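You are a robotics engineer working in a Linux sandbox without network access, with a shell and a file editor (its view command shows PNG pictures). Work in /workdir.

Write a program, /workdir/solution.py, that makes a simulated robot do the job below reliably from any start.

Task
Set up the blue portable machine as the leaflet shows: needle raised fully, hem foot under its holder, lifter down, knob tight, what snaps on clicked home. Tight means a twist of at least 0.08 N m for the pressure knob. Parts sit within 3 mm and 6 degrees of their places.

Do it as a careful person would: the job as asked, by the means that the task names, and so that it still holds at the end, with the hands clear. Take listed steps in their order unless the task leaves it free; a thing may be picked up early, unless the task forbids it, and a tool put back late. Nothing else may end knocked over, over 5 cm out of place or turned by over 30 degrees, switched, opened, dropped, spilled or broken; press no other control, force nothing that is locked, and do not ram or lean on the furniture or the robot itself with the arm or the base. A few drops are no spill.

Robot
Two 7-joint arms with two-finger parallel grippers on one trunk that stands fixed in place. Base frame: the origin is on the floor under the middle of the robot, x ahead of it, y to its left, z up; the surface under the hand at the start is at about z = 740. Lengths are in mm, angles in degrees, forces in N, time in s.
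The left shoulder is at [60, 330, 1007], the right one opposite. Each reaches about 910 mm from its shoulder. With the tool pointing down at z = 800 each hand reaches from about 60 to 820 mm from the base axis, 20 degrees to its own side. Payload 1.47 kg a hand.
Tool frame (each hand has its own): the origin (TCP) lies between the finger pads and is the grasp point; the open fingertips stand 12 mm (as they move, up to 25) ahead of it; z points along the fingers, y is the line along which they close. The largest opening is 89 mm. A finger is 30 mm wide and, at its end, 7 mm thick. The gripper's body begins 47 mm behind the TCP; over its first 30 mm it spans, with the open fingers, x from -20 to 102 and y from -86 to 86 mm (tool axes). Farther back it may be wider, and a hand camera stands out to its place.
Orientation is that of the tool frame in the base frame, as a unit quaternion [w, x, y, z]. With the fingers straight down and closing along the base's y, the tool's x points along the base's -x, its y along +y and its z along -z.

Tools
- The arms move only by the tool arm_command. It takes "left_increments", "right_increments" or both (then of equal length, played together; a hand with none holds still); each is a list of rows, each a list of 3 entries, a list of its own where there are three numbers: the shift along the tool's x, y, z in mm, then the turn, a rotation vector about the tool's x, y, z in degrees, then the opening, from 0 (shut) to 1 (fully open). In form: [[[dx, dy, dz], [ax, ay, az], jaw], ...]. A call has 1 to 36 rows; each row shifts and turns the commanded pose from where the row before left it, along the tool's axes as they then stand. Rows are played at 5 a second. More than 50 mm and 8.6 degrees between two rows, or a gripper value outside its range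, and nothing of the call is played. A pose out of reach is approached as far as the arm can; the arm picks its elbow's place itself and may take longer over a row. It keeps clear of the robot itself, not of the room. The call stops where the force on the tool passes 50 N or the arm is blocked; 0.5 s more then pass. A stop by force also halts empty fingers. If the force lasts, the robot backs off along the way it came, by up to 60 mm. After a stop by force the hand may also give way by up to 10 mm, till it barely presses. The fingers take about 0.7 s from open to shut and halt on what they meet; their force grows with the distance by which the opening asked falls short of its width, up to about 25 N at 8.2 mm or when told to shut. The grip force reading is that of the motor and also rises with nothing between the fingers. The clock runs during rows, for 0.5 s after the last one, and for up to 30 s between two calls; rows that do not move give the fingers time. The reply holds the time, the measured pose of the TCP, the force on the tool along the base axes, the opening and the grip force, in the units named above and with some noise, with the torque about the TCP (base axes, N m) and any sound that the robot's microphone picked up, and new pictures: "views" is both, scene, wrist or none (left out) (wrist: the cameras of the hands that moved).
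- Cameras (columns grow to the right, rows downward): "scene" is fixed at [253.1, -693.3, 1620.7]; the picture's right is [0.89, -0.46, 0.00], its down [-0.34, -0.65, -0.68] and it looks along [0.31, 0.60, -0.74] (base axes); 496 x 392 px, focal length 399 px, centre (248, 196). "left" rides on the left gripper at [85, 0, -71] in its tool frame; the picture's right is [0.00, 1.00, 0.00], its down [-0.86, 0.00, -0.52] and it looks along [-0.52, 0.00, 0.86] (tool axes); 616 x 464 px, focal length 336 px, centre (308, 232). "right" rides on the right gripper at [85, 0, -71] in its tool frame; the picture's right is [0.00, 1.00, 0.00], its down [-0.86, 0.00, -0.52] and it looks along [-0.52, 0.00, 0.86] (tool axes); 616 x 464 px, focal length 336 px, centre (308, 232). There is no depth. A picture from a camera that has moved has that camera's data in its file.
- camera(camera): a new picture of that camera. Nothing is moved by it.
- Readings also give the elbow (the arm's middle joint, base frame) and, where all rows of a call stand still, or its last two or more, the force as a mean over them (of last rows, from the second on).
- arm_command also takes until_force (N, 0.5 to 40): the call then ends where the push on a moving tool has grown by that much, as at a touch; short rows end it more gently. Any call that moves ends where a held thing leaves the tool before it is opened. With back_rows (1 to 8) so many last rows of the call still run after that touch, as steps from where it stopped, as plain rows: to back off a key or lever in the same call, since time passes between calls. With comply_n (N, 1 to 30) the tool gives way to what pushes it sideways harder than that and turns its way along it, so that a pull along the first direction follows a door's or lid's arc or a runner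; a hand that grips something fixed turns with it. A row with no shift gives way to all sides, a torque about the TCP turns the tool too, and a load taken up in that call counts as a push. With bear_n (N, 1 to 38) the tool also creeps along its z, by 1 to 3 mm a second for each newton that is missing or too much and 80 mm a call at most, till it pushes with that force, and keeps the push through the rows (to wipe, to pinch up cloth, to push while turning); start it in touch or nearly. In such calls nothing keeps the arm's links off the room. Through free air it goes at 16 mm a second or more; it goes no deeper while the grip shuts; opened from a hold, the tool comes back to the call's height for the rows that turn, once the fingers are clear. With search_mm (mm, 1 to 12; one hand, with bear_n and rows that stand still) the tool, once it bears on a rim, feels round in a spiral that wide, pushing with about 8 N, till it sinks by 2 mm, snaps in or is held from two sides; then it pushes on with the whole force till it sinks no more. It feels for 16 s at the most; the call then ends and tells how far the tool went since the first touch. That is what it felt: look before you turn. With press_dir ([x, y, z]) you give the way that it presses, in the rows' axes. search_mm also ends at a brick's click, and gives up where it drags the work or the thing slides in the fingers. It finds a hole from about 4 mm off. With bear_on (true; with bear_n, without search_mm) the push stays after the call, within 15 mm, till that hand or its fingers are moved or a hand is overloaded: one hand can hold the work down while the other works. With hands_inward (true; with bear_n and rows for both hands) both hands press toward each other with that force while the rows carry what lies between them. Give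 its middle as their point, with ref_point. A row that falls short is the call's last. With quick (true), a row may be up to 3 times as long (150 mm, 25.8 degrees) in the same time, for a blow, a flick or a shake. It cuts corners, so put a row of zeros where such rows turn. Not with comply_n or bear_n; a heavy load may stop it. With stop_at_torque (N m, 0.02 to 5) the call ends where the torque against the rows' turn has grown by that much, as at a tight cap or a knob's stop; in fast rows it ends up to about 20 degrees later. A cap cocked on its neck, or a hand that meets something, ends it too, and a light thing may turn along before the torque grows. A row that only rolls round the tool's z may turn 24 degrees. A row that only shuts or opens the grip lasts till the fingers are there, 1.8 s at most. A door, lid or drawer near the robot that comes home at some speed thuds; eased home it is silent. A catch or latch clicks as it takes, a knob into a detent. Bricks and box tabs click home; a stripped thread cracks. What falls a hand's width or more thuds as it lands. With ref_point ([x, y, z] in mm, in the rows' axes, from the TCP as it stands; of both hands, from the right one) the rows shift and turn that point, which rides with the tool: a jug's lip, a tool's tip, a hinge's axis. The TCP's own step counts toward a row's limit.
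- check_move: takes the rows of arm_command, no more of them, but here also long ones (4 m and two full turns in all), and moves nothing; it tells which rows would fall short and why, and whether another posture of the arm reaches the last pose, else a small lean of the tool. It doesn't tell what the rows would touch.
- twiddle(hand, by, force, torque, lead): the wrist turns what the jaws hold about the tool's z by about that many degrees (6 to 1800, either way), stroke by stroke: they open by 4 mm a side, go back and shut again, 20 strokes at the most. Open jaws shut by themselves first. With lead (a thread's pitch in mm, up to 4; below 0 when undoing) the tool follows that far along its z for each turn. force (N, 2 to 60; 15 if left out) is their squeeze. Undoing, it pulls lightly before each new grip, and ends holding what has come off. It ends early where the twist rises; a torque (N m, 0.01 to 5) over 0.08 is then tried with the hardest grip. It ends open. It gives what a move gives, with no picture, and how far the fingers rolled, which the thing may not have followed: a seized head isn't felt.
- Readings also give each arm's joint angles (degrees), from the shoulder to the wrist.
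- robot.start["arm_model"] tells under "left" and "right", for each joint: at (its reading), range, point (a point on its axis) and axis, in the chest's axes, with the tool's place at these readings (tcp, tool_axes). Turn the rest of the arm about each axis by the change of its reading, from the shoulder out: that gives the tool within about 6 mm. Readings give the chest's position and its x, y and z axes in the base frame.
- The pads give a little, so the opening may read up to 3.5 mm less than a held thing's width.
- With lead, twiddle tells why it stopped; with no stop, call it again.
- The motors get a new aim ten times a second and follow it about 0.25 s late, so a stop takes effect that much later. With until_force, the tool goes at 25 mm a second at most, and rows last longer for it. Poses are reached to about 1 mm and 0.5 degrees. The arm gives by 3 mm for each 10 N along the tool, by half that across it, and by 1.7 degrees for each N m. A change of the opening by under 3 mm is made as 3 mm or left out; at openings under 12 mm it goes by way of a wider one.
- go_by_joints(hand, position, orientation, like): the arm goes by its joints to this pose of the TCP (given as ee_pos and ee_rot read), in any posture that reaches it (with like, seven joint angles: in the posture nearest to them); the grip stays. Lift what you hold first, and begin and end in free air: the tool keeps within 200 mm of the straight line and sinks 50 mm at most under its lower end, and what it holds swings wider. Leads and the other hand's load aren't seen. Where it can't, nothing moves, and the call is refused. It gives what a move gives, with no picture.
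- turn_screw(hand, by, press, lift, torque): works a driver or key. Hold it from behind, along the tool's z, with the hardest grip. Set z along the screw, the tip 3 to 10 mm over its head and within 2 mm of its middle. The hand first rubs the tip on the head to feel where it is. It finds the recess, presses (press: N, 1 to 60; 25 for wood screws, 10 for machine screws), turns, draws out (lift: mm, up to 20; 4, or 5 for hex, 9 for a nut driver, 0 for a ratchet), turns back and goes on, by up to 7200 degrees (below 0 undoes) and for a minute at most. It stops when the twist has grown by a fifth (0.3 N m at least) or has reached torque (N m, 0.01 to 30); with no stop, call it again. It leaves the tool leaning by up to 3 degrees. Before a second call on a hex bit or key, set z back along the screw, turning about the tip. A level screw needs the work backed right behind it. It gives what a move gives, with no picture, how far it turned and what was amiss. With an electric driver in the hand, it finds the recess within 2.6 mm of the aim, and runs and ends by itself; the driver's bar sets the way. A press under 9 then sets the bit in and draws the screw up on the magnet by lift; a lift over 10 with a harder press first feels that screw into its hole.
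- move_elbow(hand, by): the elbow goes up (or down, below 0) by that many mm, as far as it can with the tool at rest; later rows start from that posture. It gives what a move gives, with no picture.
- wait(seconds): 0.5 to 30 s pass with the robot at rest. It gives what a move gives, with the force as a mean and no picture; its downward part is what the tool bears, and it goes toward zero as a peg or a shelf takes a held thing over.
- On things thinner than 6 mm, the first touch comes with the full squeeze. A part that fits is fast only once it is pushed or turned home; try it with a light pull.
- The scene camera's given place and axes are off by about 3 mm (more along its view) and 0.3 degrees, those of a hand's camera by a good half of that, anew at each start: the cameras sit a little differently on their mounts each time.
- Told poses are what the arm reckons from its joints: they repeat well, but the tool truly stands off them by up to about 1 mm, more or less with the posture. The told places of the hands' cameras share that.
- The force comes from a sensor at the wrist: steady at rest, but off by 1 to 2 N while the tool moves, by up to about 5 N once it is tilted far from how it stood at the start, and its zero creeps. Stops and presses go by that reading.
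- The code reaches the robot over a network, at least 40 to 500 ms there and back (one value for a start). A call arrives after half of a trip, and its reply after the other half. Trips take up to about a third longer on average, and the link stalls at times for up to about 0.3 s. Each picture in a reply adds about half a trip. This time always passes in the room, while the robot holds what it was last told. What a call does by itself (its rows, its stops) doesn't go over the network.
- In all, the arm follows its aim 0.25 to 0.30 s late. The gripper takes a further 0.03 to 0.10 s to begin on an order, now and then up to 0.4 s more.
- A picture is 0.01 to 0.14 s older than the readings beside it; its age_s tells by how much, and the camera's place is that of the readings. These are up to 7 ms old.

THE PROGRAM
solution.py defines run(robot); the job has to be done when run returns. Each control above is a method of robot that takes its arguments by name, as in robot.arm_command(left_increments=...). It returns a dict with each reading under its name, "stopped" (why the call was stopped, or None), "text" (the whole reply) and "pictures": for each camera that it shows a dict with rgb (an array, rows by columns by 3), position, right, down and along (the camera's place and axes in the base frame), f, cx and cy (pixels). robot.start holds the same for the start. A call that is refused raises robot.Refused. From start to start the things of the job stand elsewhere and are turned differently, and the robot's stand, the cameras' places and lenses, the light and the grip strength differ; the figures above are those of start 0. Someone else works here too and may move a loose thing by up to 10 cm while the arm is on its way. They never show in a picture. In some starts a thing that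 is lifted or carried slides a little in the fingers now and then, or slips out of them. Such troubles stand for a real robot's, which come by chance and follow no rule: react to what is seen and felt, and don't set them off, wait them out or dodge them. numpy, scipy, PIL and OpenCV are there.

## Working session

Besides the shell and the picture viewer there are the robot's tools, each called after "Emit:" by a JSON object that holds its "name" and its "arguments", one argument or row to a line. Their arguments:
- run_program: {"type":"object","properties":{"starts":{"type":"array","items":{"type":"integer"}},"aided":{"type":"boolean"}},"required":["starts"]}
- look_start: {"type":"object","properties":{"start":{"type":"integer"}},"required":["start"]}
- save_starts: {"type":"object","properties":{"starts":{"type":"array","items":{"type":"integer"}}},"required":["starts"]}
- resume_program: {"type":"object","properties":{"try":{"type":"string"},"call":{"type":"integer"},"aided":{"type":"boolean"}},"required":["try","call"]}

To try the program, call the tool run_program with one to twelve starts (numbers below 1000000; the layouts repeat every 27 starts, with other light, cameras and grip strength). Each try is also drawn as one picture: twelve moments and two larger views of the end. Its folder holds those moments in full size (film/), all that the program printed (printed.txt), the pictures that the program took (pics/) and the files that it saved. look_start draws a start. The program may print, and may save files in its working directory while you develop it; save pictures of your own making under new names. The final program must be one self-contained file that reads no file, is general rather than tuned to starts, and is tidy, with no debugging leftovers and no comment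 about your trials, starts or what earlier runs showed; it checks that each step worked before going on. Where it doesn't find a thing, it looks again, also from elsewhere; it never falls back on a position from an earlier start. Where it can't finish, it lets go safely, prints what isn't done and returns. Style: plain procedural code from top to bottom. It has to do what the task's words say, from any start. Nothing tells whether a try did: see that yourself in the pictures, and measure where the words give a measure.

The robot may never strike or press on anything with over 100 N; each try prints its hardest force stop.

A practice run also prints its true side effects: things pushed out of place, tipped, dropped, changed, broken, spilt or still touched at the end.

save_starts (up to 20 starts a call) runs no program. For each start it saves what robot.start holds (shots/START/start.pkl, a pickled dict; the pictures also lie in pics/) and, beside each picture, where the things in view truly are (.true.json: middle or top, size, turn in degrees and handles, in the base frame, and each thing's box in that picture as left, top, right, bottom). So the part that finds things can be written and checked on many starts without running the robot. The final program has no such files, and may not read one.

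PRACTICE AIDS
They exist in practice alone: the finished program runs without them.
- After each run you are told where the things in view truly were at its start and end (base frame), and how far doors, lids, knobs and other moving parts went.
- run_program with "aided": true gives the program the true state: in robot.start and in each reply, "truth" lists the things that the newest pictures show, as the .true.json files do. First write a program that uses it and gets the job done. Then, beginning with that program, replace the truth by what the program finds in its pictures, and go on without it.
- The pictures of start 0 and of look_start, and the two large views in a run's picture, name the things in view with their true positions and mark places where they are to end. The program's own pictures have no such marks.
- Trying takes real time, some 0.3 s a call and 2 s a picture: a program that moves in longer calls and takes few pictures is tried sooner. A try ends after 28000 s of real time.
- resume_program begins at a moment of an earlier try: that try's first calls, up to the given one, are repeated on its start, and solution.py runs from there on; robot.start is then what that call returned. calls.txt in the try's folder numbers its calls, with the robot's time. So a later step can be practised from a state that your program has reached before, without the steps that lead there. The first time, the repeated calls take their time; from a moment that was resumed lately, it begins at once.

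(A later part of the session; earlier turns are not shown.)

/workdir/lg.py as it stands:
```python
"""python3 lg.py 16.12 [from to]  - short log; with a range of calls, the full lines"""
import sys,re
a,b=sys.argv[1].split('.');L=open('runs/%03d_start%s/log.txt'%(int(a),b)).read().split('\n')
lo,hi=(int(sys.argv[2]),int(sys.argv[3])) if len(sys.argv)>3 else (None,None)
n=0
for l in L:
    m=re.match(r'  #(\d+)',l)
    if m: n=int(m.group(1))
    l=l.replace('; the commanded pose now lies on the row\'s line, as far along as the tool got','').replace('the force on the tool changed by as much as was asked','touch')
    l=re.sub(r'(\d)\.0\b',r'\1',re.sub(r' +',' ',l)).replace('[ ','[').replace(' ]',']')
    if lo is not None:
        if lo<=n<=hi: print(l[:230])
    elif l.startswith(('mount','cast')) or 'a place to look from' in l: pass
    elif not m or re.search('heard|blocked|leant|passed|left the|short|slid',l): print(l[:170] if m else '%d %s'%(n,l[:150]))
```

View /workdir/runs/058_start75/film.png

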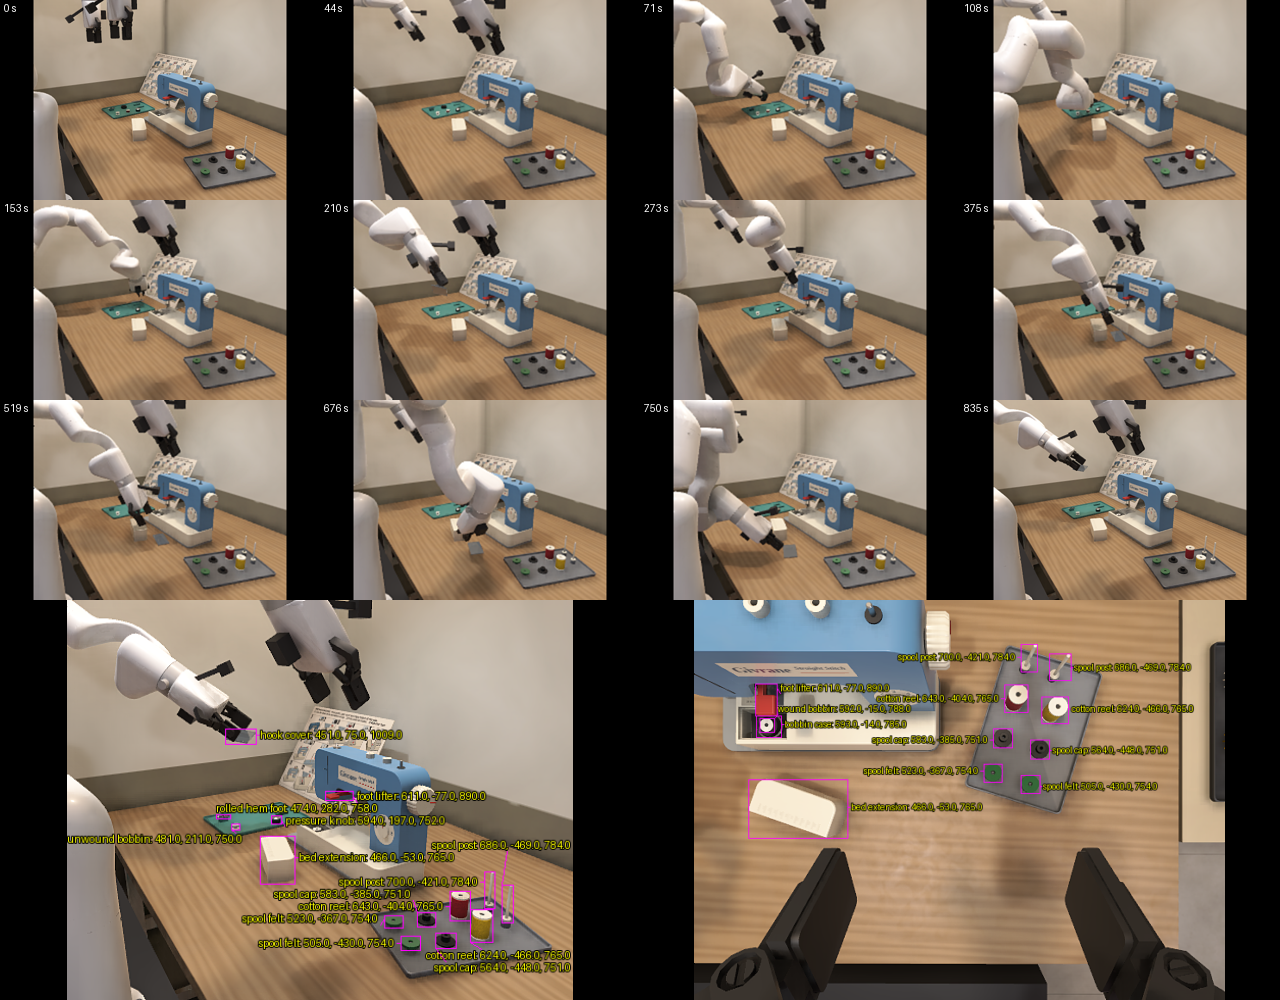

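```bash
cd /workdir && cat src/d_move.py
```

```text
# ---------------------------------------------------------------- moving

def note(reply):
    for hand in HANDS:
        if hand + '_ee_pos' in reply:
            w, x, y, z = reply[hand + '_ee_rot']
            S[hand].update(T=pose(reply[hand + '_ee_pos'], Rotation.from_quat([x, y, z, w]).as_matrix()),
                           joints=np.array(reply[hand + '_joint angles'], float),
                           force=np.array(reply[hand + '_ft_force'], float),
                           torque=np.array(reply[hand + '_ft_torque'], float),
                           width=float(reply[hand + '_grip_width']))
    sounds = ' '.join(reply['text'].split('heard:')[1:])
    S['clicks'] += any(word in sounds for word in ('click', 'snap', 'pop'))
    return reply


def here(hand):
    return S[hand]['T']


def other(hand):
    return HANDS[hand == 'left']


def play(hand, rows, **options):
    """Play rows of shift and turn with the opening that the hand was last told."""
    rows = [[list(map(float, r[:3])), list(map(float, r[3:])), float(S[hand]['jaw'] / WIDEST)] for r in rows]
    for k in range(0, len(rows), 36):
        reply = note(S['robot'].arm_command(**{hand + '_increments': rows[k:k + 36]}, **options))
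        if reply['stopped']:
            break
    return reply


def glide(hand, *way, step=20.0, degrees=6.0, rest=0, **options):
    """Take the tool straight through these poses; step is the length of a row."""
    rows, last = [], here(hand)
    for T in way:
        for P in between(last, T, step, degrees):
            D, last = inv(last) @ P, P
            rows.append(np.r_[D[:3, 3], rotvec(D[:3, :3])])
    return play(hand, rows + [np.zeros(6)] * rest, **options)


def upset(hand, stopped):
    """The trouble that a stop in free air means; a posture in which the arm met something is shunned from then on."""
    if 'blocked' in stopped or 'leant on' in stopped:
        S['sore'].append(S[hand]['joints'])
    return Trouble(stopped) if 'held thing' in stopped else Moved(stopped)


def go(hand, *way, **options):
    """Glide through free air."""
    reply = glide(hand, *way, **options)
    stopped = reply['stopped'] or ('leant on' in reply['text'] and 'the arm leant on something')
    if not stopped and np.linalg.norm(here(hand)[:3, 3] - way[-1][:3, 3]) > 3:
        stopped = glide(hand, way[-1], step=5, rest=1, until_force=6)['stopped']
    if stopped:
        raise upset(hand, stopped)


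def settle(hand, T, loose=0 * X):
    """Bring the tool, which is close by, to T within a few tenths of a millimetre, unless something resists.

    Along the direction loose, and in its turn, it then need not be as exact."""
    idle = S[hand]['force']
    for _ in range(8 if loose.any() else 5):
        D = inv(here(hand)) @ T
        miss, off = np.r_[D[:3, 3], rotvec(D[:3, :3])], T[:3, 3] - here(hand)[:3, 3]
        error = np.abs(np.r_[off - 0.6 * (off @ loose) * loose, 0.5 * miss[3:]]).max()
        if not 0.35 < error < 3.5 or np.linalg.norm(S[hand]['force'] - idle) > 2.5:
            return
        play(hand, [0.6 * miss, np.zeros(6)])


def feel(hand, T, force, step=3.0):
    """Glide to T or until the push has grown by the force, and end without pushing; tells whether it has."""
    stopped = glide(hand, T, step=step, degrees=3, until_force=force)['stopped']
    if stopped and 'force on the tool' not in stopped:
        raise upset(hand, stopped)
    short = here(hand)[:3, 3] - T[:3, 3]
    if not stopped and np.linalg.norm(short) > 2:
        glide(hand, shifted(here(hand), short), step=8)
    return bool(stopped)


def feel_round(hand):
    """Bear on a rim and feel round for the way in, then ease off."""
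    down = (-Z @ here(hand)[:3, :3]).tolist()
    play(hand, [np.zeros(6)] * 6, bear_n=10, press_dir=down, search_mm=4)
    play(hand, [np.zeros(6)] * 5, bear_n=1, press_dir=down)


def lift(hand, by, step=12.0):
    go(hand, shifted(here(hand), by * Z), step=step)


def jaws(hand, width):
    S[hand]['jaw'] = min(width, WIDEST)
    play(hand, [np.zeros(6)] * 2)
    return S[hand]['width']


# ---------------------------------------------------------------- planning

def load_balls(hand):
    """What the hand holds, as balls in the tool's frame."""
    held = S[hand]['held']
    if not held:
        return []
    x, y, z = PARTS[held['kind']]['size']
    r = min(x, y, max(z / 2, 7))
    spread = [np.linspace(r - half, half - r, int(half / r + 0.9)) if half > r else [0] for half in (x, y, z / 2)]
    centres = at(inv(held['G']), [(a, b, c + z / 2) for a in spread[0] for b in spread[1] for c in spread[2]])
    return np.c_[centres, np.full(len(centres), r * 1.15)]


def clearances(hand, joints, blocks, width, load=()):
    """For rows of joint angles, the arm's balls and each one's distance from the blocks and from the other arm at rest."""
    centres, radii = arm_balls(hand, joints, width, load)
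    theirs, their_radii = arm_balls(other(hand), S[other(hand)]['rest'], WIDEST)
    away = np.linalg.norm(centres[:, :, None] - theirs[0, FINGERS::2], axis=-1) - their_radii[FINGERS::2]
    return centres, np.minimum(gaps(centres, radii, blocks), away.min(2) - radii - 30)


def hand_room(way, width, blocks, fingers):
    """The least distance of the hand from the blocks at these poses; with fingers, of those too, leaving out table and trays."""
    balls = hand_balls(width)
    centres = np.array([at(T, balls[:, :3]) for T in way])
    room = gaps(centres[:, FINGERS:], balls[FINGERS:, 3], blocks).min()
    return min(room, 3 + gaps(centres[:, :FINGERS], balls[:FINGERS, 3], blocks[1 + len(S['trays']):]).min()) if fingers else room


def way_strain(hand, joints, way, blocks):
    """For rows of joint angles at the first pose of a way, how awkward its worst point is."""
    worst = 0
    for T in [way[0]] + [P for A, B in zip(way, way[1:]) for P in between(A, B, 50, 20)]:
        joints, miss = follow(hand, joints, T)
        gap = clearances(hand, joints, blocks, 0)[1][:, -ARM:]
        tight = np.interp(gap.min(1), (0, 12, 35), (450, 35, 0)) + 8 * np.maximum(0, 35 - gap[:, -3:].min(1))
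        sore = 400 * np.any([np.abs(joints - q).max(1) < 20 for q in S['sore']], 0)
        worst = np.maximum(worst, strain(hand, joints) + NEVER * ((miss > 1.5) | (gap.min(1) < 0)) + tight + sore)
    return worst


def best_posture(hand, way, blocks):
    """The posture at the first pose from which the arm best follows the others, and how awkward that is."""
    start = postures(hand, way[0])
    if not len(start):
        return None, np.inf
    cost = strain(hand, start) + 0.04 * np.abs(start - S[hand]['joints']).sum(1)
    cost += 0.15 * max(0, -way[-1][1, 3] * np.sign(SHOULDER[hand][1]))
    cost += 3 * np.maximum(0, 10 - clearances(hand, start, blocks, 0)[1][:, -ARM:].min(1))
    keep = np.argsort(cost)[:90:2]
    cost = 0.5 * cost[keep] + way_strain(hand, start[keep], way, blocks)
    return start[keep][cost.argmin()], cost.min()


def choose(options, fingers=True):
    """The best of the options with its posture, or None if none will do.

    Each is a dict with hand, way, width and cost, and maybe a last test, the room (margin) that the hand needs,
    the thing that it reaches for, and the opening (gape) with which it looks from the first pose."""
    best, blocks = None, {}
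    queue = [(option['cost'], k, False) for k, option in enumerate(options)]
    heapq.heapify(queue)
    while queue and queue[0][0] < (best['cost'] - 15 if best else NEVER):
        cost, k, has_room = heapq.heappop(queue)
        option = options[k]
        hand, way, thing = option['hand'], option['way'], option.get('thing')
        if id(thing) not in blocks:
            blocks[id(thing)] = obstacles(thing)
        if has_room:
            joints, more = best_posture(hand, way, blocks[id(thing)])
            if cost + more < (best['cost'] if best else NEVER) and option.get('test', lambda option: True)(option):
                best = dict(option, joints=joints, cost=cost + more)
        else:
            room = hand_room(way, option['width'], blocks[id(thing)], fingers)
            room = min(room, hand_room(way[:1], option['gape'], blocks[id(thing)], True)) if 'gape' in option else room
            heapq.heappush(queue, (cost + 5 * max(0, 15 - room) + NEVER * (room < option.get('margin', 2)), k, True))
    return best


def stepping_stones(hand, joints):
    """Postures above and behind this one."""
    T, out = tool_pose(hand, joints), []
    inward = unit((SHOULDER[hand] - T[:3, 3]) * (1, 1, 0))
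    for up, back in ((40, 0), (40, 90), (90, 0), (150, 60), (260, 60), (1120 - T[2, 3], 0), (1130 - T[2, 3], 170)):
        q = joints[None]
        for P in between(T, shifted(T, up * Z + back * inward), 40, 15):
            q, miss = follow(hand, q, P)
        if miss[0] < 2:
            out.append(q[0])
    return out


def bow(hand, a, b):
    """How far a point ahead of the tool strays from a straight line when the joints go evenly from a to b."""
    arm = links(hand, np.linspace(a, b, 13))
    points = arm['p'] + 80 * arm['R'][:, :, 2]
    return np.linalg.norm(points - np.linspace(points[0], points[-1], 13), axis=1).max()


def find_route(hand, goal, barred):
    """Postures that lead to the goal with the arm clear all the way, without the barred legs; None if there are none.

    A load is kept low and over the table; the longer no such route is found, the more slack it gets."""
    blocks, width, load, now = obstacles(), S[hand]['width'], load_balls(hand), S[hand]['joints']
    ends, room = clearances(hand, np.array([now, goal]), blocks, width, load)
    x, _, z = links(hand, np.array([now, goal]))['p'].T
    front, top = (min(x.min() - 20, S['room'][0, 3] - 270), z.max() + 50) if len(load) else (-np.inf, np.inf)

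    def clear(a, b, slack=0):
        if any(min(np.abs(np.r_[a, b] - leg).max(), np.abs(np.r_[b, a] - leg).max()) < 3 for leg in barred):
            return False
        joints = np.linspace(a, b, int(np.abs(b - a).max() / 2) + 3)
        x, _, z = links(hand, joints)['p'].T
        if x.min() < front - slack / 2 or z.max() > top + slack or bow(hand, a, b) > 300:
            return False
        centres, gap = clearances(hand, joints, blocks, width, load)
        need = np.min([room[k] - 3 + 0.08 * np.linalg.norm(centres - ends[k], axis=-1) for k in (0, 1)], 0)
        return bool(np.all(gap > np.minimum(need, 25)))

    if clear(now, goal):
        return [goal]
    home = S[hand]['rest']
    trees = [[now]], [[goal]]
    hints = [stepping_stones(hand, q) + [home] for q in (now, goal)]
    for n in range(2000):
        near, far, slack = trees[n % 2], trees[1 - n % 2], 0.4 * max(0, n - 300) + 40 * len(barred)
        base = near[CHANCE.integers(len(near))][-1]
        q = base + CHANCE.normal(size=7) * CHANCE.choice([2, 6, 20]) + CHANCE.uniform(0, 0.3) ** 2 * 3 * (home - base)
        q = hints[n % 2].pop(0) if hints[n % 2] else q
        path = min(near, key=lambda path: np.linalg.norm(path[-1] - q))
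        if strain(hand, q[None])[0] < NEVER and clear(path[-1], q, slack):
            near.append(path + [q])
            for rest in sorted(far, key=lambda path: np.linalg.norm(path[-1] - q))[:2]:
                if clear(q, rest[-1], slack):
                    stones, route = (near[-1] + rest[::-1])[::1 - 2 * (n % 2)], []
                    while len(stones) > 1:
                        stones = stones[next(k for k in range(len(stones) - 1, 0, -1) if k == 1 or clear(stones[0], stones[k], slack)):]
                        route.append(stones[0])
                    return route
    return None


def take_leg(hand, goal):
    """Go evenly by the joints to a posture; tells whether the arm got there.

    With a load the robot takes only ways that are nearly straight, so the leg is cut into short ones,
    and the tool is led along those that it will not take."""
    start = S[hand]['joints']
    stray, swing = (25, 45) if S[hand]['held'] else (120, 360)
    stops = np.linspace(start, goal, int(max(np.sqrt(bow(hand, start, goal) / stray), np.abs(goal - start).max() / swing)) + 2)
    for last, joints in zip(stops, stops[1:]):
        T = tool_pose(hand, joints)
        x, y, z, w = Rotation.from_matrix(T[:3, :3]).as_quat()
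        try:
            reply = note(S['robot'].go_by_joints(hand=hand, position=T[:3, 3].tolist(), orientation=[w, x, y, z], like=joints.tolist()))
            if reply['stopped']:
                raise upset(hand, reply['stopped'])
        except S['robot'].Refused:
            if not S[hand]['held']:
                return False
            go(hand, *[tool_pose(hand, q) for q in np.linspace(last, joints, 4)[1:]], rest=1)
        arm, wanted = links(hand, S[hand]['joints']), links(hand, joints)
        if np.linalg.norm(arm['elbow'] - wanted['elbow']) > 90 or np.linalg.norm(arm['p'] - wanted['p']) > 10:
            return False
    return True


def travel(hand, goal):
    """Go to a posture by a clear route; tells whether that worked."""
    barred, S[hand]['way'] = [], None
    for _ in range(4):
        route = find_route(hand, goal, barred)
        if route is None:
            break
        for joints in route:
            start = S[hand]['joints']
            if not take_leg(hand, joints):
                barred += [np.r_[start, joints], np.r_[S[hand]['joints'], joints]]
                break
        else:
            return True
    return False


def park(hand):
    if np.abs(S[hand]['joints'] - S[hand]['rest']).max() > 15 and not travel(hand, S[hand]['rest']):
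        raise Trouble('the %s arm does not get back to its rest' % hand)


def ready(plan):
    """Whether the tool is at the plan's first pose, in a posture that is about as good as the planned one."""
    hand, way = plan['hand'], plan['way']
    now, planned = way_strain(hand, np.array([S[hand]['joints'], plan['joints']]), way, obstacles(plan.get('thing')))
    return np.all(np.abs(here(hand) - way[0]) < (0.05, 0.05, 0.05, 10)) and now < planned + 120


def begin_at(options, what, fingers=True):
    """Go to the first pose of the best option that the robot will go to, and give that option.

    After setbacks the choice is left more to chance, so that the same way is not tried over and over."""
    options = [dict(o, cost=o['cost'] + CHANCE.uniform(0, 40 * min(S['setbacks'], 4))) for o in options]
    for _ in range(4):
        plan = choose(options, fingers)
        if plan is None:
            break
        hand, first = plan['hand'], plan['way'][0]
        park(other(hand))
        if plan.get('gape', WIDEST) < S[hand]['jaw']:
            jaws(hand, plan['gape'])
        if not ready(plan):
            travel(hand, plan['joints'])
        if ready(plan):
            if plan.get('gape', 0) > S[hand]['jaw']:
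                jaws(hand, plan['gape'])
            S[hand]['way'] = plan['way']
            return plan
        options = [o for o in options if o['hand'] != hand or np.any(np.abs(o['way'][0] - first) > (0.2, 0.2, 0.2, 30))]
    raise Trouble('no arm reaches ' + what)


def back_out(hand):
    """Leave the last place of work by the way on which the tool came; what is stuck there is let go."""
    way, S[hand]['way'] = S[hand]['way'], None
    if way and len(way) > 1 and np.linalg.norm(here(hand)[:3, 3] - way[0][:3, 3]) > 10:
        if not S[hand]['held'] and S[hand]['jaw'] == 0 and S[hand]['width'] > 2:
            jaws(hand, S[hand]['width'] + 10)
        if glide(hand, way[1], step=5, degrees=3, until_force=10)['stopped'] and holding(hand):
            jaws(hand, S[hand]['width'] + 7)
            S[hand]['held'] = None
            glide(hand, way[1], step=5, degrees=3, until_force=10)
        glide(hand, way[0], step=5, degrees=3, until_force=10)
```

```bash
cd /workdir && cat src/j_grip.py; python3 lg.py 58.75 | cut -c1-220 | tail -32
```

```text
# ---------------------------------------------------------------- taking things up

def corner_at(point, R, width):
    """The tool's pose, with these axes, that has the lower corners of the fingers on both sides of a point."""
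    return pose(point - R @ vec(-15, 0, tip_depth(width)), R)


def hold(width, height, lean, x=0.0, y=0.0, yaw=0, skews=(0,), cost=0):
    """A grip in a part's frame, with the fingers' lower corner at this height on both sides of (x, y).

    The jaws may come askew by the given angles, and turn the part as they shut."""
    corner = vec(-0.5 - 15 * max(0, 1 - lean / 25), 0, height)
    G = flat(x, y, 0, yaw) @ corner_at(corner, aim(0, lean), width)
    return dict(G=G, width=width, height=height, centre=vec(x, y, 0), skews=skews, cost=cost)


LID_HOLDS = [hold(width, -1.5, 67, yaw=yaw, cost=width) for width, yaw in ((48.6, 90), (48.6, -90), (73, 0), (73, 180))]


def too_low(P, grip, deck):
    """By how much a grip on a part at P has to be raised to keep the fingertips a millimetre over the deck or the tray."""
    return TABLE + (deck or 4 * (P[2, 3] > TABLE + 2)) + 1 - P[2, 3] - grip['height']


def grip_way(kind, P, grip, deck):
    """The poses from which a part at P is looked at, looked at again and gripped."""
    T, height = shifted(P @ grip['G'], max(0, too_low(P, grip, deck)) * Z), PARTS[kind]['size'][2]
    above = shifted(T, (height - grip['height'] + 12) * Z)
    first = view_pose(P[:3, 3] + height * Z - 20 * ahead(T), 160 + radius(kind), T[:3, :3])
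    return [shifted(first, max(0, above[2, 3] + 10 - first[2, 3]) * Z), above, T]


def grip_options(thing, hand, grip, cost):
    kind, P, options = thing['kind'], thing['T'], []
    straight = bearing(hand, P[:3, 3]) - yaw_of(P)
    for skew in straight + np.arange(-105, 106, 15) if kind in ROUND else grip['skews']:
        first, above, T = grip_way(kind, swung(P, at(P, grip['centre']), Z, skew), grip, thing['deck'])
        awkward = 0.4 * abs(skew - straight) if kind in ROUND else 3 * abs(skew)
        awkward += 350 * any(apart(P, M) < 12 and abs(T[:3, 1] @ M[:3, 1]) > 0.85 for M in S['missed'])
        width = min(WIDEST, grip['width'] + 12 + (kind not in ROUND) * min(0.5 * abs(skew), 18))
        for start, gape, more in ((first, WIDEST, 0), (shifted(above, 45 * Z), WIDEST, 120), (first, max(width, 46), 140)):
            options.append(dict(hand=hand, way=[start, above, T], width=width, cost=cost + grip['cost'] + awkward + more,
                                thing=thing, grip=grip, skew=skew, gape=gape))
    return options


def holding(hand):
    held = S[hand]['held']
    if held and not held['width'] - 4.5 < S[hand]['width'] < held['width'] + 4:
        S[hand]['held'] = None
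        S['lost'] = at(inv(S['machine']), here(hand)[:3, 3])
    return bool(S[hand]['held'])


def over_ground(hand, T):
    """T, where the fingertips are meant to be a millimetre over the ground, with its height put right by touching that."""
    if feel(hand, shifted(here(hand), (T[2, 3] - 3.5 - here(hand)[2, 3]) * Z), 3, step=1.5):
        return shifted(T, (here(hand)[2, 3] + 1 - T[2, 3]) * Z)
    return T


def take(step, plan):
    """From the plan's first pose, look at the thing, grip it and lift it; the jaws' line is shunned there if that fails."""
    hand, thing, grip = plan['hand'], plan['thing'], plan['grip']
    first, kind, deck = look(hand), thing['kind'], thing['deck']
    seen = [t for t in notice(first, step['kinds'], thing['T'][:3, 3], 130, deck) if t['kind'] == kind and apart(t['T'], thing['T']) < 12]
    if not seen:
        S['things'] = [t for t in S['things'] if t is not thing]
        raise Trouble('the %s is not where it was seen' % step['name'])
    if thread_of(seen[0]) != step.get('thread', thread_of(seen[0])):
        raise Trouble('this %s has other thread' % kind)
    P = seen[0]['T'] = locate([first], kind, seen[0]['T'], deck)[0]
    if kind in ROUND:
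        P = flat(*P[:3, 3], yaw_of(thing['T']))
    elif abs(wrap(yaw_of(P) - yaw_of(thing['T']))) > 12 or P[:3, 2] @ thing['T'][:3, 2] < 0.99:
        raise Trouble('the %s lies otherwise than it seemed' % step['name'])
    skew = plan['skew'] and plan['skew'] + wrap(yaw_of(thing['T']) - yaw_of(P))
    S[hand]['jaw'] = plan['width']
    go(hand, grip_way(kind, swung(P, at(P, grip['centre']), Z, skew), grip, deck)[1], rest=2)
    second = look(hand)
    Q = locate([first, second], kind, P, deck)[0]
    if fit_part([in_the_open(second, deck)], PARTS[kind], Q, [0.1] * 6, (1.5,))[1] < 0.3:
        raise Trouble('the %s does not stay where it was seen' % step['name'])
    Q = swung(Q, at(Q, grip['centre']), Z, skew)
    T = grip_way(kind, Q, grip, deck)[2]
    G, above = inv(Q) @ T, shifted(T, (here(hand)[2, 3] - T[2, 3]) * Z)
    go(hand, above)
    S['missed'].append(pose(Q[:3, 3], T[:3, :3]))
    if feel(hand, T, 6, step=5) and here(hand)[2, 3] > T[2, 3] + 2:
        go(hand, above)
        raise Trouble('the fingers met something on their way to the %s' % step['name'])
    settle(hand, over_ground(hand, T) if kind == 'foot' and too_low(Q, grip, deck) > -1 else T)
    if 11 < jaws(hand, 0) < 17 and kind == 'foot':
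        G = shifted(G, 0.22 * (S[hand]['width'] - 11) * Y)
    S[hand]['held'] = dict(kind=kind, G=G, first=G, width=grip['width'], grip=grip, thing=seen[0], tried=False)
    if not holding(hand):
        jaws(hand, plan['width'])
        go(hand, above)
        raise Trouble('the jaws did not shut on the %s' % step['name'])
    S.update(things=[t for t in S['things'] if t is not seen[0]], missed=[])
    go(hand, above, step=5)
    go(hand, plan['way'][0] if deck else shifted(T, max(45, above[2, 3] - T[2, 3]) * Z), step=12)


def slip_of(P, Q):
    """How far a part that was gripped at P has gone ahead or aside, has sunk and has tipped when it is at Q."""
    D = inv(P) @ Q
    return vec(np.linalg.norm(D[:2, 3]), abs(D[2, 3]), tilt_of(D))


def slid_fits(pic, shape, P, pinch, spread):
    """Fits of a held part that may have slid far from P, or tipped about the pinch; sinking straight is likeliest."""
    grid = np.array([(a, z, tilt) for tilt in range(-24, 25, 2) for a in np.arange(-6, 6.1, 0.5) for z in range(-20, 4, 2)])
    tipped = {tilt: swung(P, at(P, pinch), pic['tool'][:3, 1], tilt) for tilt in set(grid[:, 2])}
    guesses = [shifted(tipped[tilt], a * ahead(pic['tool']) + z * Z) for a, z, tilt in grid]
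    edges = edges_seen(shape, P, pic)
    support = edge_support(pic, np.array([placed(G, edges) for G in guesses]), 1.2)
    tops = [np.argsort(np.abs(grid) @ doubt - support)[:n] for doubt, n in (((1, 0, 1), 3), ((0.005, 0, 1), 3), ((0.005, 0, 0.002), 8))]
    return [fit_part([pic], shape, guesses[k], spread, (3, 2, 1.5)) for k in np.unique(np.concatenate(tops))]


def measure_held(hand, pic):
    """Find how the part truly sits in the fingers, where it may have slid or tipped; gives the picture with the part masked."""
    if not holding(hand):
        raise Trouble('the part has left the fingers')
    held = S[hand]['held']
    kind, bare = held['kind'], dict(pic, hidden=0 * pic['hidden'])
    first, last = (pic['tool'] @ inv(held[G]) for G in ('first', 'G'))
    shape = {**PARTS[kind], **PARTS[kind].get('held', {})}
    points = at(first, shape['edges'][:, :3])
    x, y, _ = at(inv(pic['tool']), points).T
    beside = np.abs(y) - S[hand]['width'] / 2
    shape['edges'] = shape['edges'][shows(pic, points) | (x > 17) | (beside < -0.7) | (beside > 36)]
    aside, roll, twist = dict(foot=(0.01, 0.4, 0.01), cover=(0.8, 1.5, 1.5), extension=(0.8, 0.4, 1.5)).get(kind, (0.8, 0.4, 0.01))
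    fits = [fit_part([bare], shape, P, (1.5, aside, 0.8, roll, 0.4, twist), (5, 3, 2, 1.5)) for P in (first, last)]
    if fits[0][1] < 0.7 and kind not in FEET:
        pinch = held['grip']['centre'] + (held['grip']['height'] + 8) * Z
        fits += slid_fits(bare, shape, first, pinch, (0.4, aside, 2, roll, 0.3, twist))
    Q, share = max(fits, key=lambda fit: fit[1] - min(np.minimum(slip_of(first, fit[0]) * 0.03, 0.12).sum(), 0.27))
    if share > 0.4:
        held['G'] = inv(Q) @ pic['tool']
    return masked(pic, pic['tool'] @ inv(held['G']), shape['boxes'])


def sunk(held):
    """How far the held part seems to have slid down since it was gripped."""
    return max(0, held['G'][2, 3] - held['first'][2, 3])


def let_go(hand, rise):
    jaws(hand, S[hand]['held']['width'] + 7)
    S[hand]['held'] = None
    lift(hand, rise, step=8)


def bare_spots(pics, reach):
    """Places in front of the machine where one of the pictures shows nothing but table within reach."""
    pics = [in_the_open(pic) for pic in pics if pic]
    disc = np.vstack([ring(r, 0)[:, :3] for r in np.arange(5, reach + 1, 8)])

    def bare(pic, points):
        seen, wood = shows(pic, points), likeness(sample(pic['tone'], project(pic, points)), 'wood')
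        return seen.mean() > 0.9 and coloured(pic, points, 'wood') > 0.8 and np.mean(wood[seen] < 0.2) < 0.01

    spots = [vec(*at(S['machine'], (x, y, 0))[:2], TABLE) for x in range(-100, -260, -30) for y in range(-240, 280, 40)]
    return [p for p in spots if any(bare(pic, p + disc) for pic in pics)]


def to_bare_place(hand, ways):
    """Take the held part over the bare table, to the best of the options that ways(spot) gives; gives that option."""
    held, options = S[hand]['held'], []
    lean = min(40, lean_of(held['G']))

    def views():
        if not S['setbacks']:
            yield S['views']
        for y in (30, -150, 200):
            yield [measure_held(hand, look_at(at(S['machine'], (-170 - 3 * (lean - 31), y, 0)), 380, (lean,), (hand,)))]

    for pics in views():
        spots = bare_spots(pics, radius(held['kind']) + 22)
        options += [dict(option, hand=hand, width=held['width'] + 7) for spot in spots for option in ways(spot)]
        if choose(options):
            break
    return begin_at(options, 'a bare place on the table')


def set_down(hand, regrips=()):
    """Put the held part on the bare table, so that it can be taken with one of the regrips (hand and grip) if any are given."""
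    held = S[hand]['held']
    kind = held['kind']

    def askew(arm, T):
        return abs(wrap(np.degrees(np.arctan2(*ahead(T)[1::-1])) - bearing(arm, T[:3, 3])))

    def test(option):
        thing = dict(kind=kind, T=option['P'], deck=0)
        plan = choose([o for arm, grip in regrips for o in grip_options(thing, arm, grip, 0)])
        return not regrips or (plan is not None and plan['cost'] < 250)

    def ways(spot):
        for P in [flat(*spot, yaw) for yaw in range(0, 360, 20)]:
            T = P @ held['G']
            costs = [askew(arm, P @ grip['G']) * (kind not in ROUND) + 0.3 * abs(np.linalg.norm((spot - SHOULDER[arm])[:2]) - 520)
                     for arm, grip in regrips]
            if askew(hand, T) < 110 or lean_of(T) < 20:
                yield dict(way=[shifted(T, 40 * Z), T], cost=1.5 * min(costs, default=0), P=P, test=test)

    plan = to_bare_place(hand, ways)
    measure_held(hand, look(hand))
    T = plan['P'] @ held['G']
    go(hand, shifted(T, 22 * Z))
    feel(hand, shifted(T, -(sunk(held) + 3) * Z), 4)
    P = here(hand) @ inv(held['G'])
    let_go(hand, PARTS[kind]['size'][2] + 15)
    S['things'].append({**held['thing'], 'deck': 0, 'T': flat(*P[:2, 3], TABLE, yaw_of(P))})


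def turn_over(hand):
    """Stand the held part, which lay upside down, on end on the bare table, tipped so that it sinks right side up when let go."""
    def ways(spot):
        for heading in range(0, 360, 20):
            T = pose(spot + 31 * Z, aim(heading, -42))
            yield dict(way=[shifted(T, 40 * Z), T], cost=abs(spot[0] - S['machine'][0, 3] + 190))

    T = to_bare_place(hand, ways)['way'][1]
    feel(hand, T, 3)
    let_go(hand, 45)
    S['lost'] = at(inv(S['machine']), T[:3, 3])


def ways_out(thing):
    """Where a flat part that is hard to grip may be drawn, as hand, shift and cost.

    A cover behind the machine goes out beside it; after setbacks any flat part may go to where it has more room."""
    P, M = thing['T'], S['machine']
    x, y, _ = at(inv(M), P[:3, 3])
    if thing['kind'] == 'cover' and x > 120 and -310 < y < 50:
        return [(hand, (at(M, (152, end, 0)) - P[:3, 3]) * (1, 1, 0), 630) for hand, end in zip(HANDS, (75, -335))]
    if S['setbacks'] < 2 or thing['deck'] or thing['kind'] in ROUND:
        return []
    rim = at(P, rectangle(*PARTS[thing['kind']]['boxes'][0][:4], 5)[:, :3])
    blocks = obstacles(thing)[1:] + [block(M, -900, -330, -900, 900, 0, 50)]
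    shift = max([60 * turn(Z, a) @ X for a in range(90, 271, 15)],
                key=lambda shift: sum(min(gaps(rim + k * shift, 0, blocks).min(), 50) for k in (0.2, 0.5, 1)))
    return [(hand, shift, 800) for hand in HANDS]


def drag_options(thing):
    """Ways to bear on a part with the shut fingertips and draw it along; they slide on it, so the farther back they begin, the better."""
    P, options = thing['T'], []
    _, x, _, y, _, z = PARTS[thing['kind']]['boxes'][0]
    for hand, shift, cost in ways_out(thing):
        for point in at(P, [(a * x, b * y, z) for a in (-0.7, 0, 0.7) for b in (-0.8, -0.3, 0.3, 0.8)]):
            for T in [corner_at(point, aim(heading, lean), 0) for heading in range(-90, 91, 10) for lean in (35, 50, 58, 66)]:
                way = [shifted(T, 25 * Z + shift), shifted(T, 25 * Z), T, shifted(T, shift / 3), shifted(T, shift)]
                options.append(dict(hand=hand, way=way, width=0, gape=0, margin=4, thing=thing, shift=shift,
                                    cost=cost + 3 * (point - P[:3, 3]) @ unit(shift)))
    return options


def draw_out(plan):
    hand, way = plan['hand'], plan['way']
    go(hand, way[1], step=10)
    feel(hand, shifted(way[2], -4 * Z), 3, step=2)
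    T = here(hand)
    glide(hand, T, T, shifted(T, plan['shift']), step=9, rest=1, bear_n=4, press_dir=(-Z @ T[:3, :3]).tolist())
    lift(hand, 25, step=8)
    S[hand]['way'] = None
    S['things'] = [t for t in S['things'] if t is not plan['thing']]
    survey(*at(inv(S['machine']), plan['thing']['T'][:3, 3] + plan['shift'])[:2], 300)


def fetch(step):
    """Take the step's part in a grip with which it can be put in place, and give the hand that has it.

    It goes by way of the table if it cannot be gripped so where it lies, or if it did not go in as it is held."""
    onward = {}
    for hand in HANDS:
        for k, grip in enumerate(step['holds']):
            plan = choose(seat_options(step, hand, grip), False)
            onward[hand, k] = 0.5 * plan['cost'] if plan else None
    final = [(hand, step['holds'][k]) for (hand, k), cost in onward.items() if cost is not None]
    if not final:
        survey(-120, 0, 250)
        raise Trouble('the way to the place of the %s is not clear' % step['name'])
    for _ in range(6):
        for hand in filter(holding, HANDS):
            held = S[hand]['held']
            if held['kind'] in OVERTURNED and any(held['grip'] is grip for grip in step['holds'] + LID_HOLDS):
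                turn_over(hand)
            elif step['topples'] or (not held['tried'] and any(hand == arm and held['grip'] is grip for arm, grip in final)):
                held['tried'] = True
                return hand
            else:
                set_down(hand, final)
        things, options = seek(step), []
        for thing in things:
            doubt = 150 * max(0, 0.8 - thing['score'])
            grips = [(hand, step['holds'][k], (NEVER if step['topples'] else 400) if cost is None else cost) for (hand, k), cost in onward.items()]
            grips += [(hand, grip, 400) for hand in HANDS for grip in step['other_holds']]
            if thing['kind'] == 'lid':
                grips = [(hand, grip, 0) for hand in HANDS for grip in LID_HOLDS]
            options += [o for hand, grip, cost in grips for o in grip_options(thing, hand, grip, doubt + cost)] + drag_options(thing)
        try:
            plan = begin_at(options, 'the ' + step['name'])
        except Trouble:
            for thing in things:
                thing.update(score=min(thing['score'], SURE), checked=False)
            raise
        if 'grip' in plan:
            take(step, plan)
        else:
            draw_out(plan)
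    raise Trouble('the %s cannot be gripped as it has to be' % step['name'])
244  turn_over(hand)
244  ~~~~~~~~~^^^^^^
244  File "solution.py", line 1464, in turn_over
244  T = to_bare_place(hand, ways)['way'][1]
244  ~~~~~~~~~~~~~^^^^^^^^^^^^
244  File "solution.py", line 1418, in to_bare_place
244  for pics in views():
244  ~~~~~^^
244  File "solution.py", line 1416, in views
244  yield [measure_held(hand, look_at(at(S['machine'], (-170 - 3 * (lean - 31), y, 0)), 380, (lean,), (hand,)))]
244  ~~~~~~~^^^^^^^^^^^^^^^^^^^^^^^^^^^^^^^^^^^^^^^^^^^^^^^^^^^^^^^^^^^^^^^^^^^^^^^^^
244  File "solution.py", line 1131, in look_at
244  ~~~~~~~~^^^^^^^^^^^^^^^^^^^^^^^^^^^^^^^^^
244  File "solution.py", line 2145, in g
244  try: r = f(*a, **k)
244  ~^^^^^^^^^
244  File "solution.py", line 654, in begin_at
244  travel(hand, plan['joints'])
244  ~~~~~~^^^^^^^^^^^^^^^^^^^^^^
244  File "solution.py", line 2114, in travel
244  r = _travel(hand, goal)
244  File "solution.py", line 620, in travel
244  if not take_leg(hand, joints):
244  ~~~~~~~~^^^^^^^^^^^^^^
244  File "solution.py", line 604, in take_leg
244  go(hand, *[tool_pose(hand, q) for q in np.linspace(last, joints, 4)[1:]], rest=1)
244  ~~^^^^^^^^^^^^^^^^^^^^^^^^^^^^^^^^^^^^^^^^^^^^^^^^^^^^^^^^^^^^^^^^^^^^^^^^^^^^^^^
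244  File "solution.py", line 398, in go
244  raise upset(hand, stopped)
244 <run_path>.Moved: stopped in row 5 (left hand): the arm was blocked (forearm on something outside); the commanded pose is now the measured one
244 
244 
```

```bash
cd /workdir && grep -n -E "^ ?#2(2[0-9]|3[0-9]|4[0-9]) " runs/058_start75/log.txt | cut -c1-260; sed -n 1,45p src/e_world.py
```

```text
# ---------------------------------------------------------------- the machine and the room
# The machine's frame has its origin on the table under the middle of the bobbin pit, x to the back, y to the left.
# DECKS are the heights at which a loose part may lie, the table's and the machine's, with their bounds.

BED, TOP = 62.0, 237.0
STUD, WINDER = vec(56.4, 3.5, 238.8), vec(50.5, -221, 238.5)
SOCKETS = {'left': vec(56.6, -118.5, 247), 'right': vec(56.6, -172.7, 247)}
WHEEL, LIFTER = vec(55, -285, 186), vec(64, -64, 150)
BODY = [(19, 92.5, -40, 39, 120, TOP), (19, 92.5, -256, 39, 163, TOP), (8, 92.5, -262, -173, 0, 163), (24, 86, -290, -256, 155, 217),
        (-33, 97, -262, 43, 0, BED), (-37, 101, -270, 102, 0, 12), (-17, 64, -76, -52, 145, 155), (42, 64, -8, 12, 70, 120)]
DECKS = {0: (-900, 900, -900, 900), 12: (-37, 101, 43, 102), BED: (-33, 97, -262, 100), TOP: (19, 92.5, -256, 39)}
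WALLS = [(-900, 800, 552, 900, 0, 1500), (400, 800, -900, 900, 0, 1500)]
LEAFLET = pose((182, 0, 0), turn(Y, 35)), (0, 150, 118, 560, 0, 310)

TOP_LINES = np.vstack([line((x, -225, TOP), (x, 15, TOP), 40) for x in (18.8, 92.3)])
STUD_EDGES = arc(STUD, 8.8, 30)
WINDER_EDGES = arc(WINDER, 8.15, 28)
SOCKET_EDGES = {side: np.vstack([arc(p, 9, 30), arc(p, 3, 14)]) for side, p in SOCKETS.items()}
RECESS_EDGES = rectangle(-24.6, 24.6, -36.8, 36.8, BED, 2.5)
RING_EDGES = np.vstack([arc(vec(0, 0, 44.3), r, 44) for r in (20.7, 16.8)])
PLATE_EDGES = np.vstack([rectangle(26.4, 76, -32, 32, BED), rectangle(43.2, 45.2, -3.5, 3.5, BED, 1.2)]
                        + [rectangle(33.8, 61.2, s * 4.7, s * 7.05, BED, 2) for s in (1, -1)])
RAIL_EDGES = np.vstack([line((x, 48, z), (x, 93, z), 16) for x, z in ((54.4, 11.8), (54.4, 15.5), (56.2, 18), (71.8, 18))]
                       + [line((57, 93.9, 18), (71, 93.9, 18), 6), line((-15, 101.4, 11.8), (85, 101.4, 11.8), 30)])
MARKS = np.vstack([TOP_LINES, STUD_EDGES, WINDER_EDGES, *SOCKET_EDGES.values(), RECESS_EDGES, RING_EDGES, PLATE_EDGES, RAIL_EDGES])


def obstacles(but=None):
    """The room as blocks; the table and the trays come first."""
    M = S['machine']
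    if M is None:
        return [block(np.eye(4), 250, 1500, -1500, 1500, 0, 1020), block(np.eye(4), -500, 1500, 560, 900, 0, 2000)]
    blocks = [block(S['room'], -900, 800, -900, 900, -200, 0)] + [block(pose(p), -70, 70, -70, 70, 0, 10) for p in S['trays']]
    blocks += [block(S['room'], *wall) for wall in WALLS]
    studs = [(x - 9, x + 9, y - 9, y + 9, TOP, z) for (x, y, _), z in zip([STUD, WINDER, *SOCKETS.values()], (254, 256, 247, 247))]
    blocks += [block(M, *b) for b in BODY + studs] + [block(M @ LEAFLET[0], *LEAFLET[1])]
    things = [(t['kind'], t['T']) for t in S['things'] if t is not but] + [(kind, M @ T) for kind, T in S['fitted'] + S['placed']]
    for kind, T in things:
        blocks += [block(T, *box) for box in PARTS[kind]['boxes']]
    return blocks
```

```bash
cd /workdir && sed -n '/lid \[430.1/,/Traceback/p' runs/058_start75/log.txt | cut -c1-240 | head -80
```

```text
(no output)
```

```bash
cd /workdir && grep -n "locate lid" runs/058_start75/log.txt | cut -c1-100; awk '/locate lid/{f=1} f' runs/058_start75/log.txt | cut -c1-230 | head -70
```

```text
279:locate lid [ 431.8 -214.4  745.3    1.9  -11.3  154.7] 1.00 
283:locate lid [ 430.1 -214.   747.     3.2  -13.3  155.3] 0.79 
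locate lid [ 431.8 -214.4  745.3    1.9  -11.3  154.7] 1.00 
  #210 t781 l [ 422.1 -212.3  782.2] F [0.4 0.1 0.1] tz -0.02 w 84.6  
  #211 t782 l [ 421.9 -212.3  782.3] F [0.2 0.  0.2] tz -0.03 w 84.6  
  #212 P22 picture left w 84.6
locate lid [ 430.1 -214.   747.     3.2  -13.3  155.3] 0.79 
  #213 t783 l [ 420.1 -213.1  781.8] F [0.6 0.1 0.2] tz -0.02 w 84.6  
  #214 t784 l [ 420.3 -213.1  767.2] F [ 0.7 -0.2  0.3] tz -0.01 w 84.6 until_force=6 
  #215 t785 l [ 420.2 -212.2  767. ] F [0.5 0.1 0.3] tz -0.02 w 84.6  
  #216 t786 l [ 420.7 -213.8  766.8] F [ 0.6 -0.1  0.4] tz -0.03 w 84.6  
  #217 t787 l [ 420.3 -212.2  766.9] F [ 0.5 -0.1  0.2] tz -0.03 w 84.6  
  #218 t788 l [ 420.5 -213.1  767.2] F [0.9 0.8 2.6] tz -0.09 w 84.6  
  #219 t790 l [ 419.6 -213.6  767.7] F [-0.4 -0.6  3. ] tz -0.14 w 72.9  
  #220 t791 l [ 421.1 -212.   781. ] F [ 0.6 -0.1  0. ] tz -0.02 w 72.9  
  #221 t792 l [ 419.9 -213.2  812.1] F [ 0.7 -0.2 -0.2] tz -0.02 w 72.9  
  #222 t794 l [454.  -36.5 893.4] F [ 0.6 -0.2 -0.1] tz -0.02 w 72.9 travel 
  #223 t796 l [391.1 -51.8 870. ] F [ 0.6 -0.1 -0.2] tz -0.02 w 72.9  
   OTHER POSTURE [46.0, 8.0, 10.0, 131.0, -53.0, 37.0, 71.0] [51.0, 4.0, 5.0, 131.0, -15.0, 23.0, 31.0] [40.0, 4.0, 16.0, 131.0, -17.0, 23.0, 33.0]
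  #224 t798 l [ 368.3 -107.5  910.5] F [ 0.6  0.  -0.3] tz 0.00 w 72.9  
   OTHER POSTURE [40.0, 4.0, 16.0, 131.0, -17.0, 23.0, 33.0] [54.0, 0.0, -0.0, 131.0, 24.0, 9.0, -9.0] [35.0, 0.0, 19.0, 131.0, 24.0, 9.0, -10.0]
  #225 t800 l [ 408.5 -128.2  986.3] F [-0.1 -0.6 -0.1] tz -0.03 w 72.9  
  #226 t802 l [ 470.8  -73.  1039.5] F [ 0.7 -0.2 -0.8] tz -0.01 w 72.9  
   refused [56.0, -3.0, -3.0, 132.0, 60.0, -5.0, -48.0] [61.0, -7.0, -10.0, 132.0, 100.0, -19.0, -89.0] it found no way there; nothing moved
  #227 t805 l [ 486.1   30.3 1026.1] F [ 0.5 -0.2  0. ] tz -0.01 w 72.9  
   refused [5.0, -14.0, 41.0, 143.0, 59.0, -8.0, -43.0] [65.0, -11.0, -14.0, 132.0, 138.0, -32.0, -129.0] it found no way there; nothing moved
  #228 t807 l [410.  105.6 970.5] F [ 0.7 -0.1  0. ] tz -0.01 w 72.9  
  #229 t809 l [ 416.    35.9 1083.6] F [ 0.3 -0.2  0. ] tz -0.03 w 72.9  
   refused [16.0, -34.0, 33.0, 150.0, 77.0, 3.0, -56.0] [39.0, -27.0, 18.0, 143.0, 110.0, -16.0, -87.0] it found no way there; nothing moved
  #230 t810 l [ 405.    43.7 1084.5] F [ 0.6 -0.6  0.4] tz -0.02 w 72.9  
   refused [15.0, -37.0, 37.0, 152.0, 79.0, -1.0, -49.0] [64.0, -19.0, 2.0, 136.0, 141.0, -36.0, -118.0] it found no way there; nothing moved
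  #231 t812 l [ 326.9   53.7 1006.1] F [0.6 0.  0.1] tz -0.02 w 72.9  
  #232 t813 l [ 327.1   53.2 1046.7] F [ 0.3 -0.4 -0.1] tz -0.01 w 72.9  
  #233 t815 l [ 337.1  -13.9 1167.5] F [ 0.3 -0.4  0.2] tz -0.02 w 72.9  
   refused [22.0, -48.0, 30.0, 148.0, 79.0, 17.0, -50.0] [44.0, -33.0, 15.0, 142.0, 110.0, -10.0, -83.0] it found no way there; nothing moved
  #234 t817 l [ 379.9   14.1 1138.7] F [ 0.6 -0.3  0.2] tz -0.01 w 72.9  
   refused [23.0, -40.0, 31.0, 148.0, 94.0, 3.0, -61.0] [64.0, -19.0, 2.0, 136.0, 141.0, -36.0, -118.0] it found no way there; nothing moved
  #235 t819 l [ 327.5   54.6 1005.8] F [ 0.5 -0.3  0.2] tz -0.01 w 72.9  
  #236 t821 l [ 337.4  -11.9 1159.2] F [ 0.4 -0.2  0.1] tz -0.02 w 72.9  
   refused [27.0, -46.0, 30.0, 150.0, 81.0, 8.0, -51.0] [46.0, -33.0, 15.0, 139.0, 114.0, -16.0, -89.0] it found no way there; nothing moved
  #237 t823 l [ 377.8   25.4 1154. ] F [ 0.3 -0.3  0.1] tz -0.02 w 72.9  
   refused [23.0, -43.0, 31.0, 150.0, 79.0, -0.0, -45.0] [67.0, -20.0, -2.0, 129.0, 146.0, -42.0, -125.0] it found no way there; nothing moved
  #238 t826 l [ 327.6   54.3 1045.8] F [ 0.5 -0.2  0. ] tz -0.02 w 72.9  
travel refused
  #239 t827 l [347.1 141.9 972. ] F [ 0.3 -0.4  0.1] tz 0.01 w 72.9 travel 
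  #240 t828 l [332.  242.5 924.2] F [ 0.4 -0.4  0.4] tz 0.00 w 72.9  
  #241 t830 l [ 450.3  248.1 1012.2] F [ 0.4  0.  -0.1] tz -0.02 w 72.9  
  #242 t831 l [ 508.   176.8 1073.9] F [0.4 0.  0. ] tz -0.02 w 72.9  
  #243 t832 l [ 475.5   97.6 1060.1] F [ 0.2  0.2 -0.5] tz -0.03 w 72.9  
   refused [9.0, -24.0, 7.0, 145.0, -89.0, -10.0, 68.0] [15.0, -17.0, -4.0, 141.0, -128.0, -34.0, 104.0] it found no way there; nothing moved
  #244 t834 l [ 442.9   78.1 1034.2] F [ 0.5 -0.3  0.2] tz -0.02 w 72.9  the left forearm leant on something, up to 44 N | stopped in row 5 (left hand): the arm was blocked (forearm on something outside)
begin_at a place to look from 1.0s stopped in row 5 (left hand): the arm was blocked (forearm on something outside); the commanded pose is now the measured one
!! Traceback (most recent call last):
  File "solution.py", line 598, in take_leg
    reply = note(S['robot'].go_by_joints(hand=hand, position=T[:3, 3].tolist(), orientation=[w, x, y, z], like=joints.tolist()))
                 ~~~~~~~~~~~~~~~~~~~~~~~^^^^^^^^^^^^^^^^^^^^^^^^^^^^^^^^^^^^^^^^^^^^^^^^^^^^^^^^^^^^^^^^^^^^^^^^^^^^^^^^^^^^^^^
  File "solution.py", line 2107, in go_by_joints
    try: r = g(**k)
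             ~^^^^^
           ~~~~~~~~~~~~^^
Refused: it found no way there; nothing moved

During handling of the above exception, another exception occurred:

Traceback (most recent call last):
  File "solution.py", line 2220, in run
    persist(fit, steps[2])
    ~~~~~~~^^^^^^^^^^^^^^^
```

```bash
cd /workdir && for d in runs/057_* runs/053_*; do echo $d $(grep -c "refused \[" $d/log.txt) $(grep -c "OTHER POSTURE" $d/log.txt) $(grep -c "leant" $d/log.txt) $(grep -c "travel refused" $d/log.txt); done; grep -l leant runs/04*/log.txt runs/05*/log.txt; sed -n 1,146p src/b_arm.py | grep -n "def strain" -A22
```

```text
runs/057_start75 3 2 0 0
runs/057_start76 9 8 0 0
runs/057_start77 6 6 0 0
runs/057_start79 3 14 0 0
runs/057_start80 3 5 0 0
runs/057_start81 5 4 0 0
runs/057_start82 3 9 0 0
runs/057_start83 7 10 0 0
runs/057_start85 8 5 0 0
runs/057_start86 4 7 0 0
runs/057_start87 6 2 0 0
runs/057_start88 1 2 0 0
runs/053_start58 8 5 0 0
runs/053_start59 0 3 0 0
runs/053_start61 6 9 0 0
runs/053_start62 8 5 0 0
runs/053_start63 9 10 0 0
runs/053_start65 0 0 0 0
runs/053_start66 2 5 0 0
runs/053_start67 10 8 0 0
runs/053_start68 2 8 0 0
runs/053_start69 10 19 0 0
runs/053_start70 8 6 0 0
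runs/053_start72 2 10 0 0
runs/040_start18/log.txt
runs/041_start18/log.txt
runs/043_start47/log.txt
runs/058_start75/log.txt
131:def strain(hand, joints):
132-    """How awkward postures are.
133-
134-    They are so near the joints' ends, stretched out, folded up, with the wrist straight or by the other shoulder, or the elbow low or aside."""
135-    arm = links(hand, joints)
136-    spare = np.minimum(joints - LOW, HIGH - joints)
137-    cost = np.sum(np.maximum(0, 25 - spare) ** 2, 1) * 0.2 + NEVER * (spare.min(1) < 3) + 0.15 * np.maximum(0, 20 - np.abs(joints[:, 5])) ** 2
138-    upper, span = arm['elbow'] - SHOULDER[hand], arm['wrist'] - SHOULDER[hand]
139-    length = np.linalg.norm(span, axis=1)
140-    cost += 0.08 * np.maximum(0, length - 610) ** 2 + 0.02 * np.maximum(0, 300 - length) ** 2 + NEVER * ((length > 646) | (length < 205))
141-    cost += 10 * np.maximum(0, 195 - np.linalg.norm(arm['wrist'] - SHOULDER[other(hand)], axis=1))
142-    side = np.cross(span, Z)
143-    cost += 0.15 * np.abs(np.sum(upper * side, 1)) / (np.linalg.norm(side, axis=1) + 1)
144-    cost += 0.3 * np.maximum(0, 60 - upper[:, 2]) + np.maximum(0, np.abs(joints[:, 0]) - 90)
145-    return cost + 0.15 * (np.abs(joints[:, 2]) + 0.5 * np.abs(joints[:, 4]))
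146-
```

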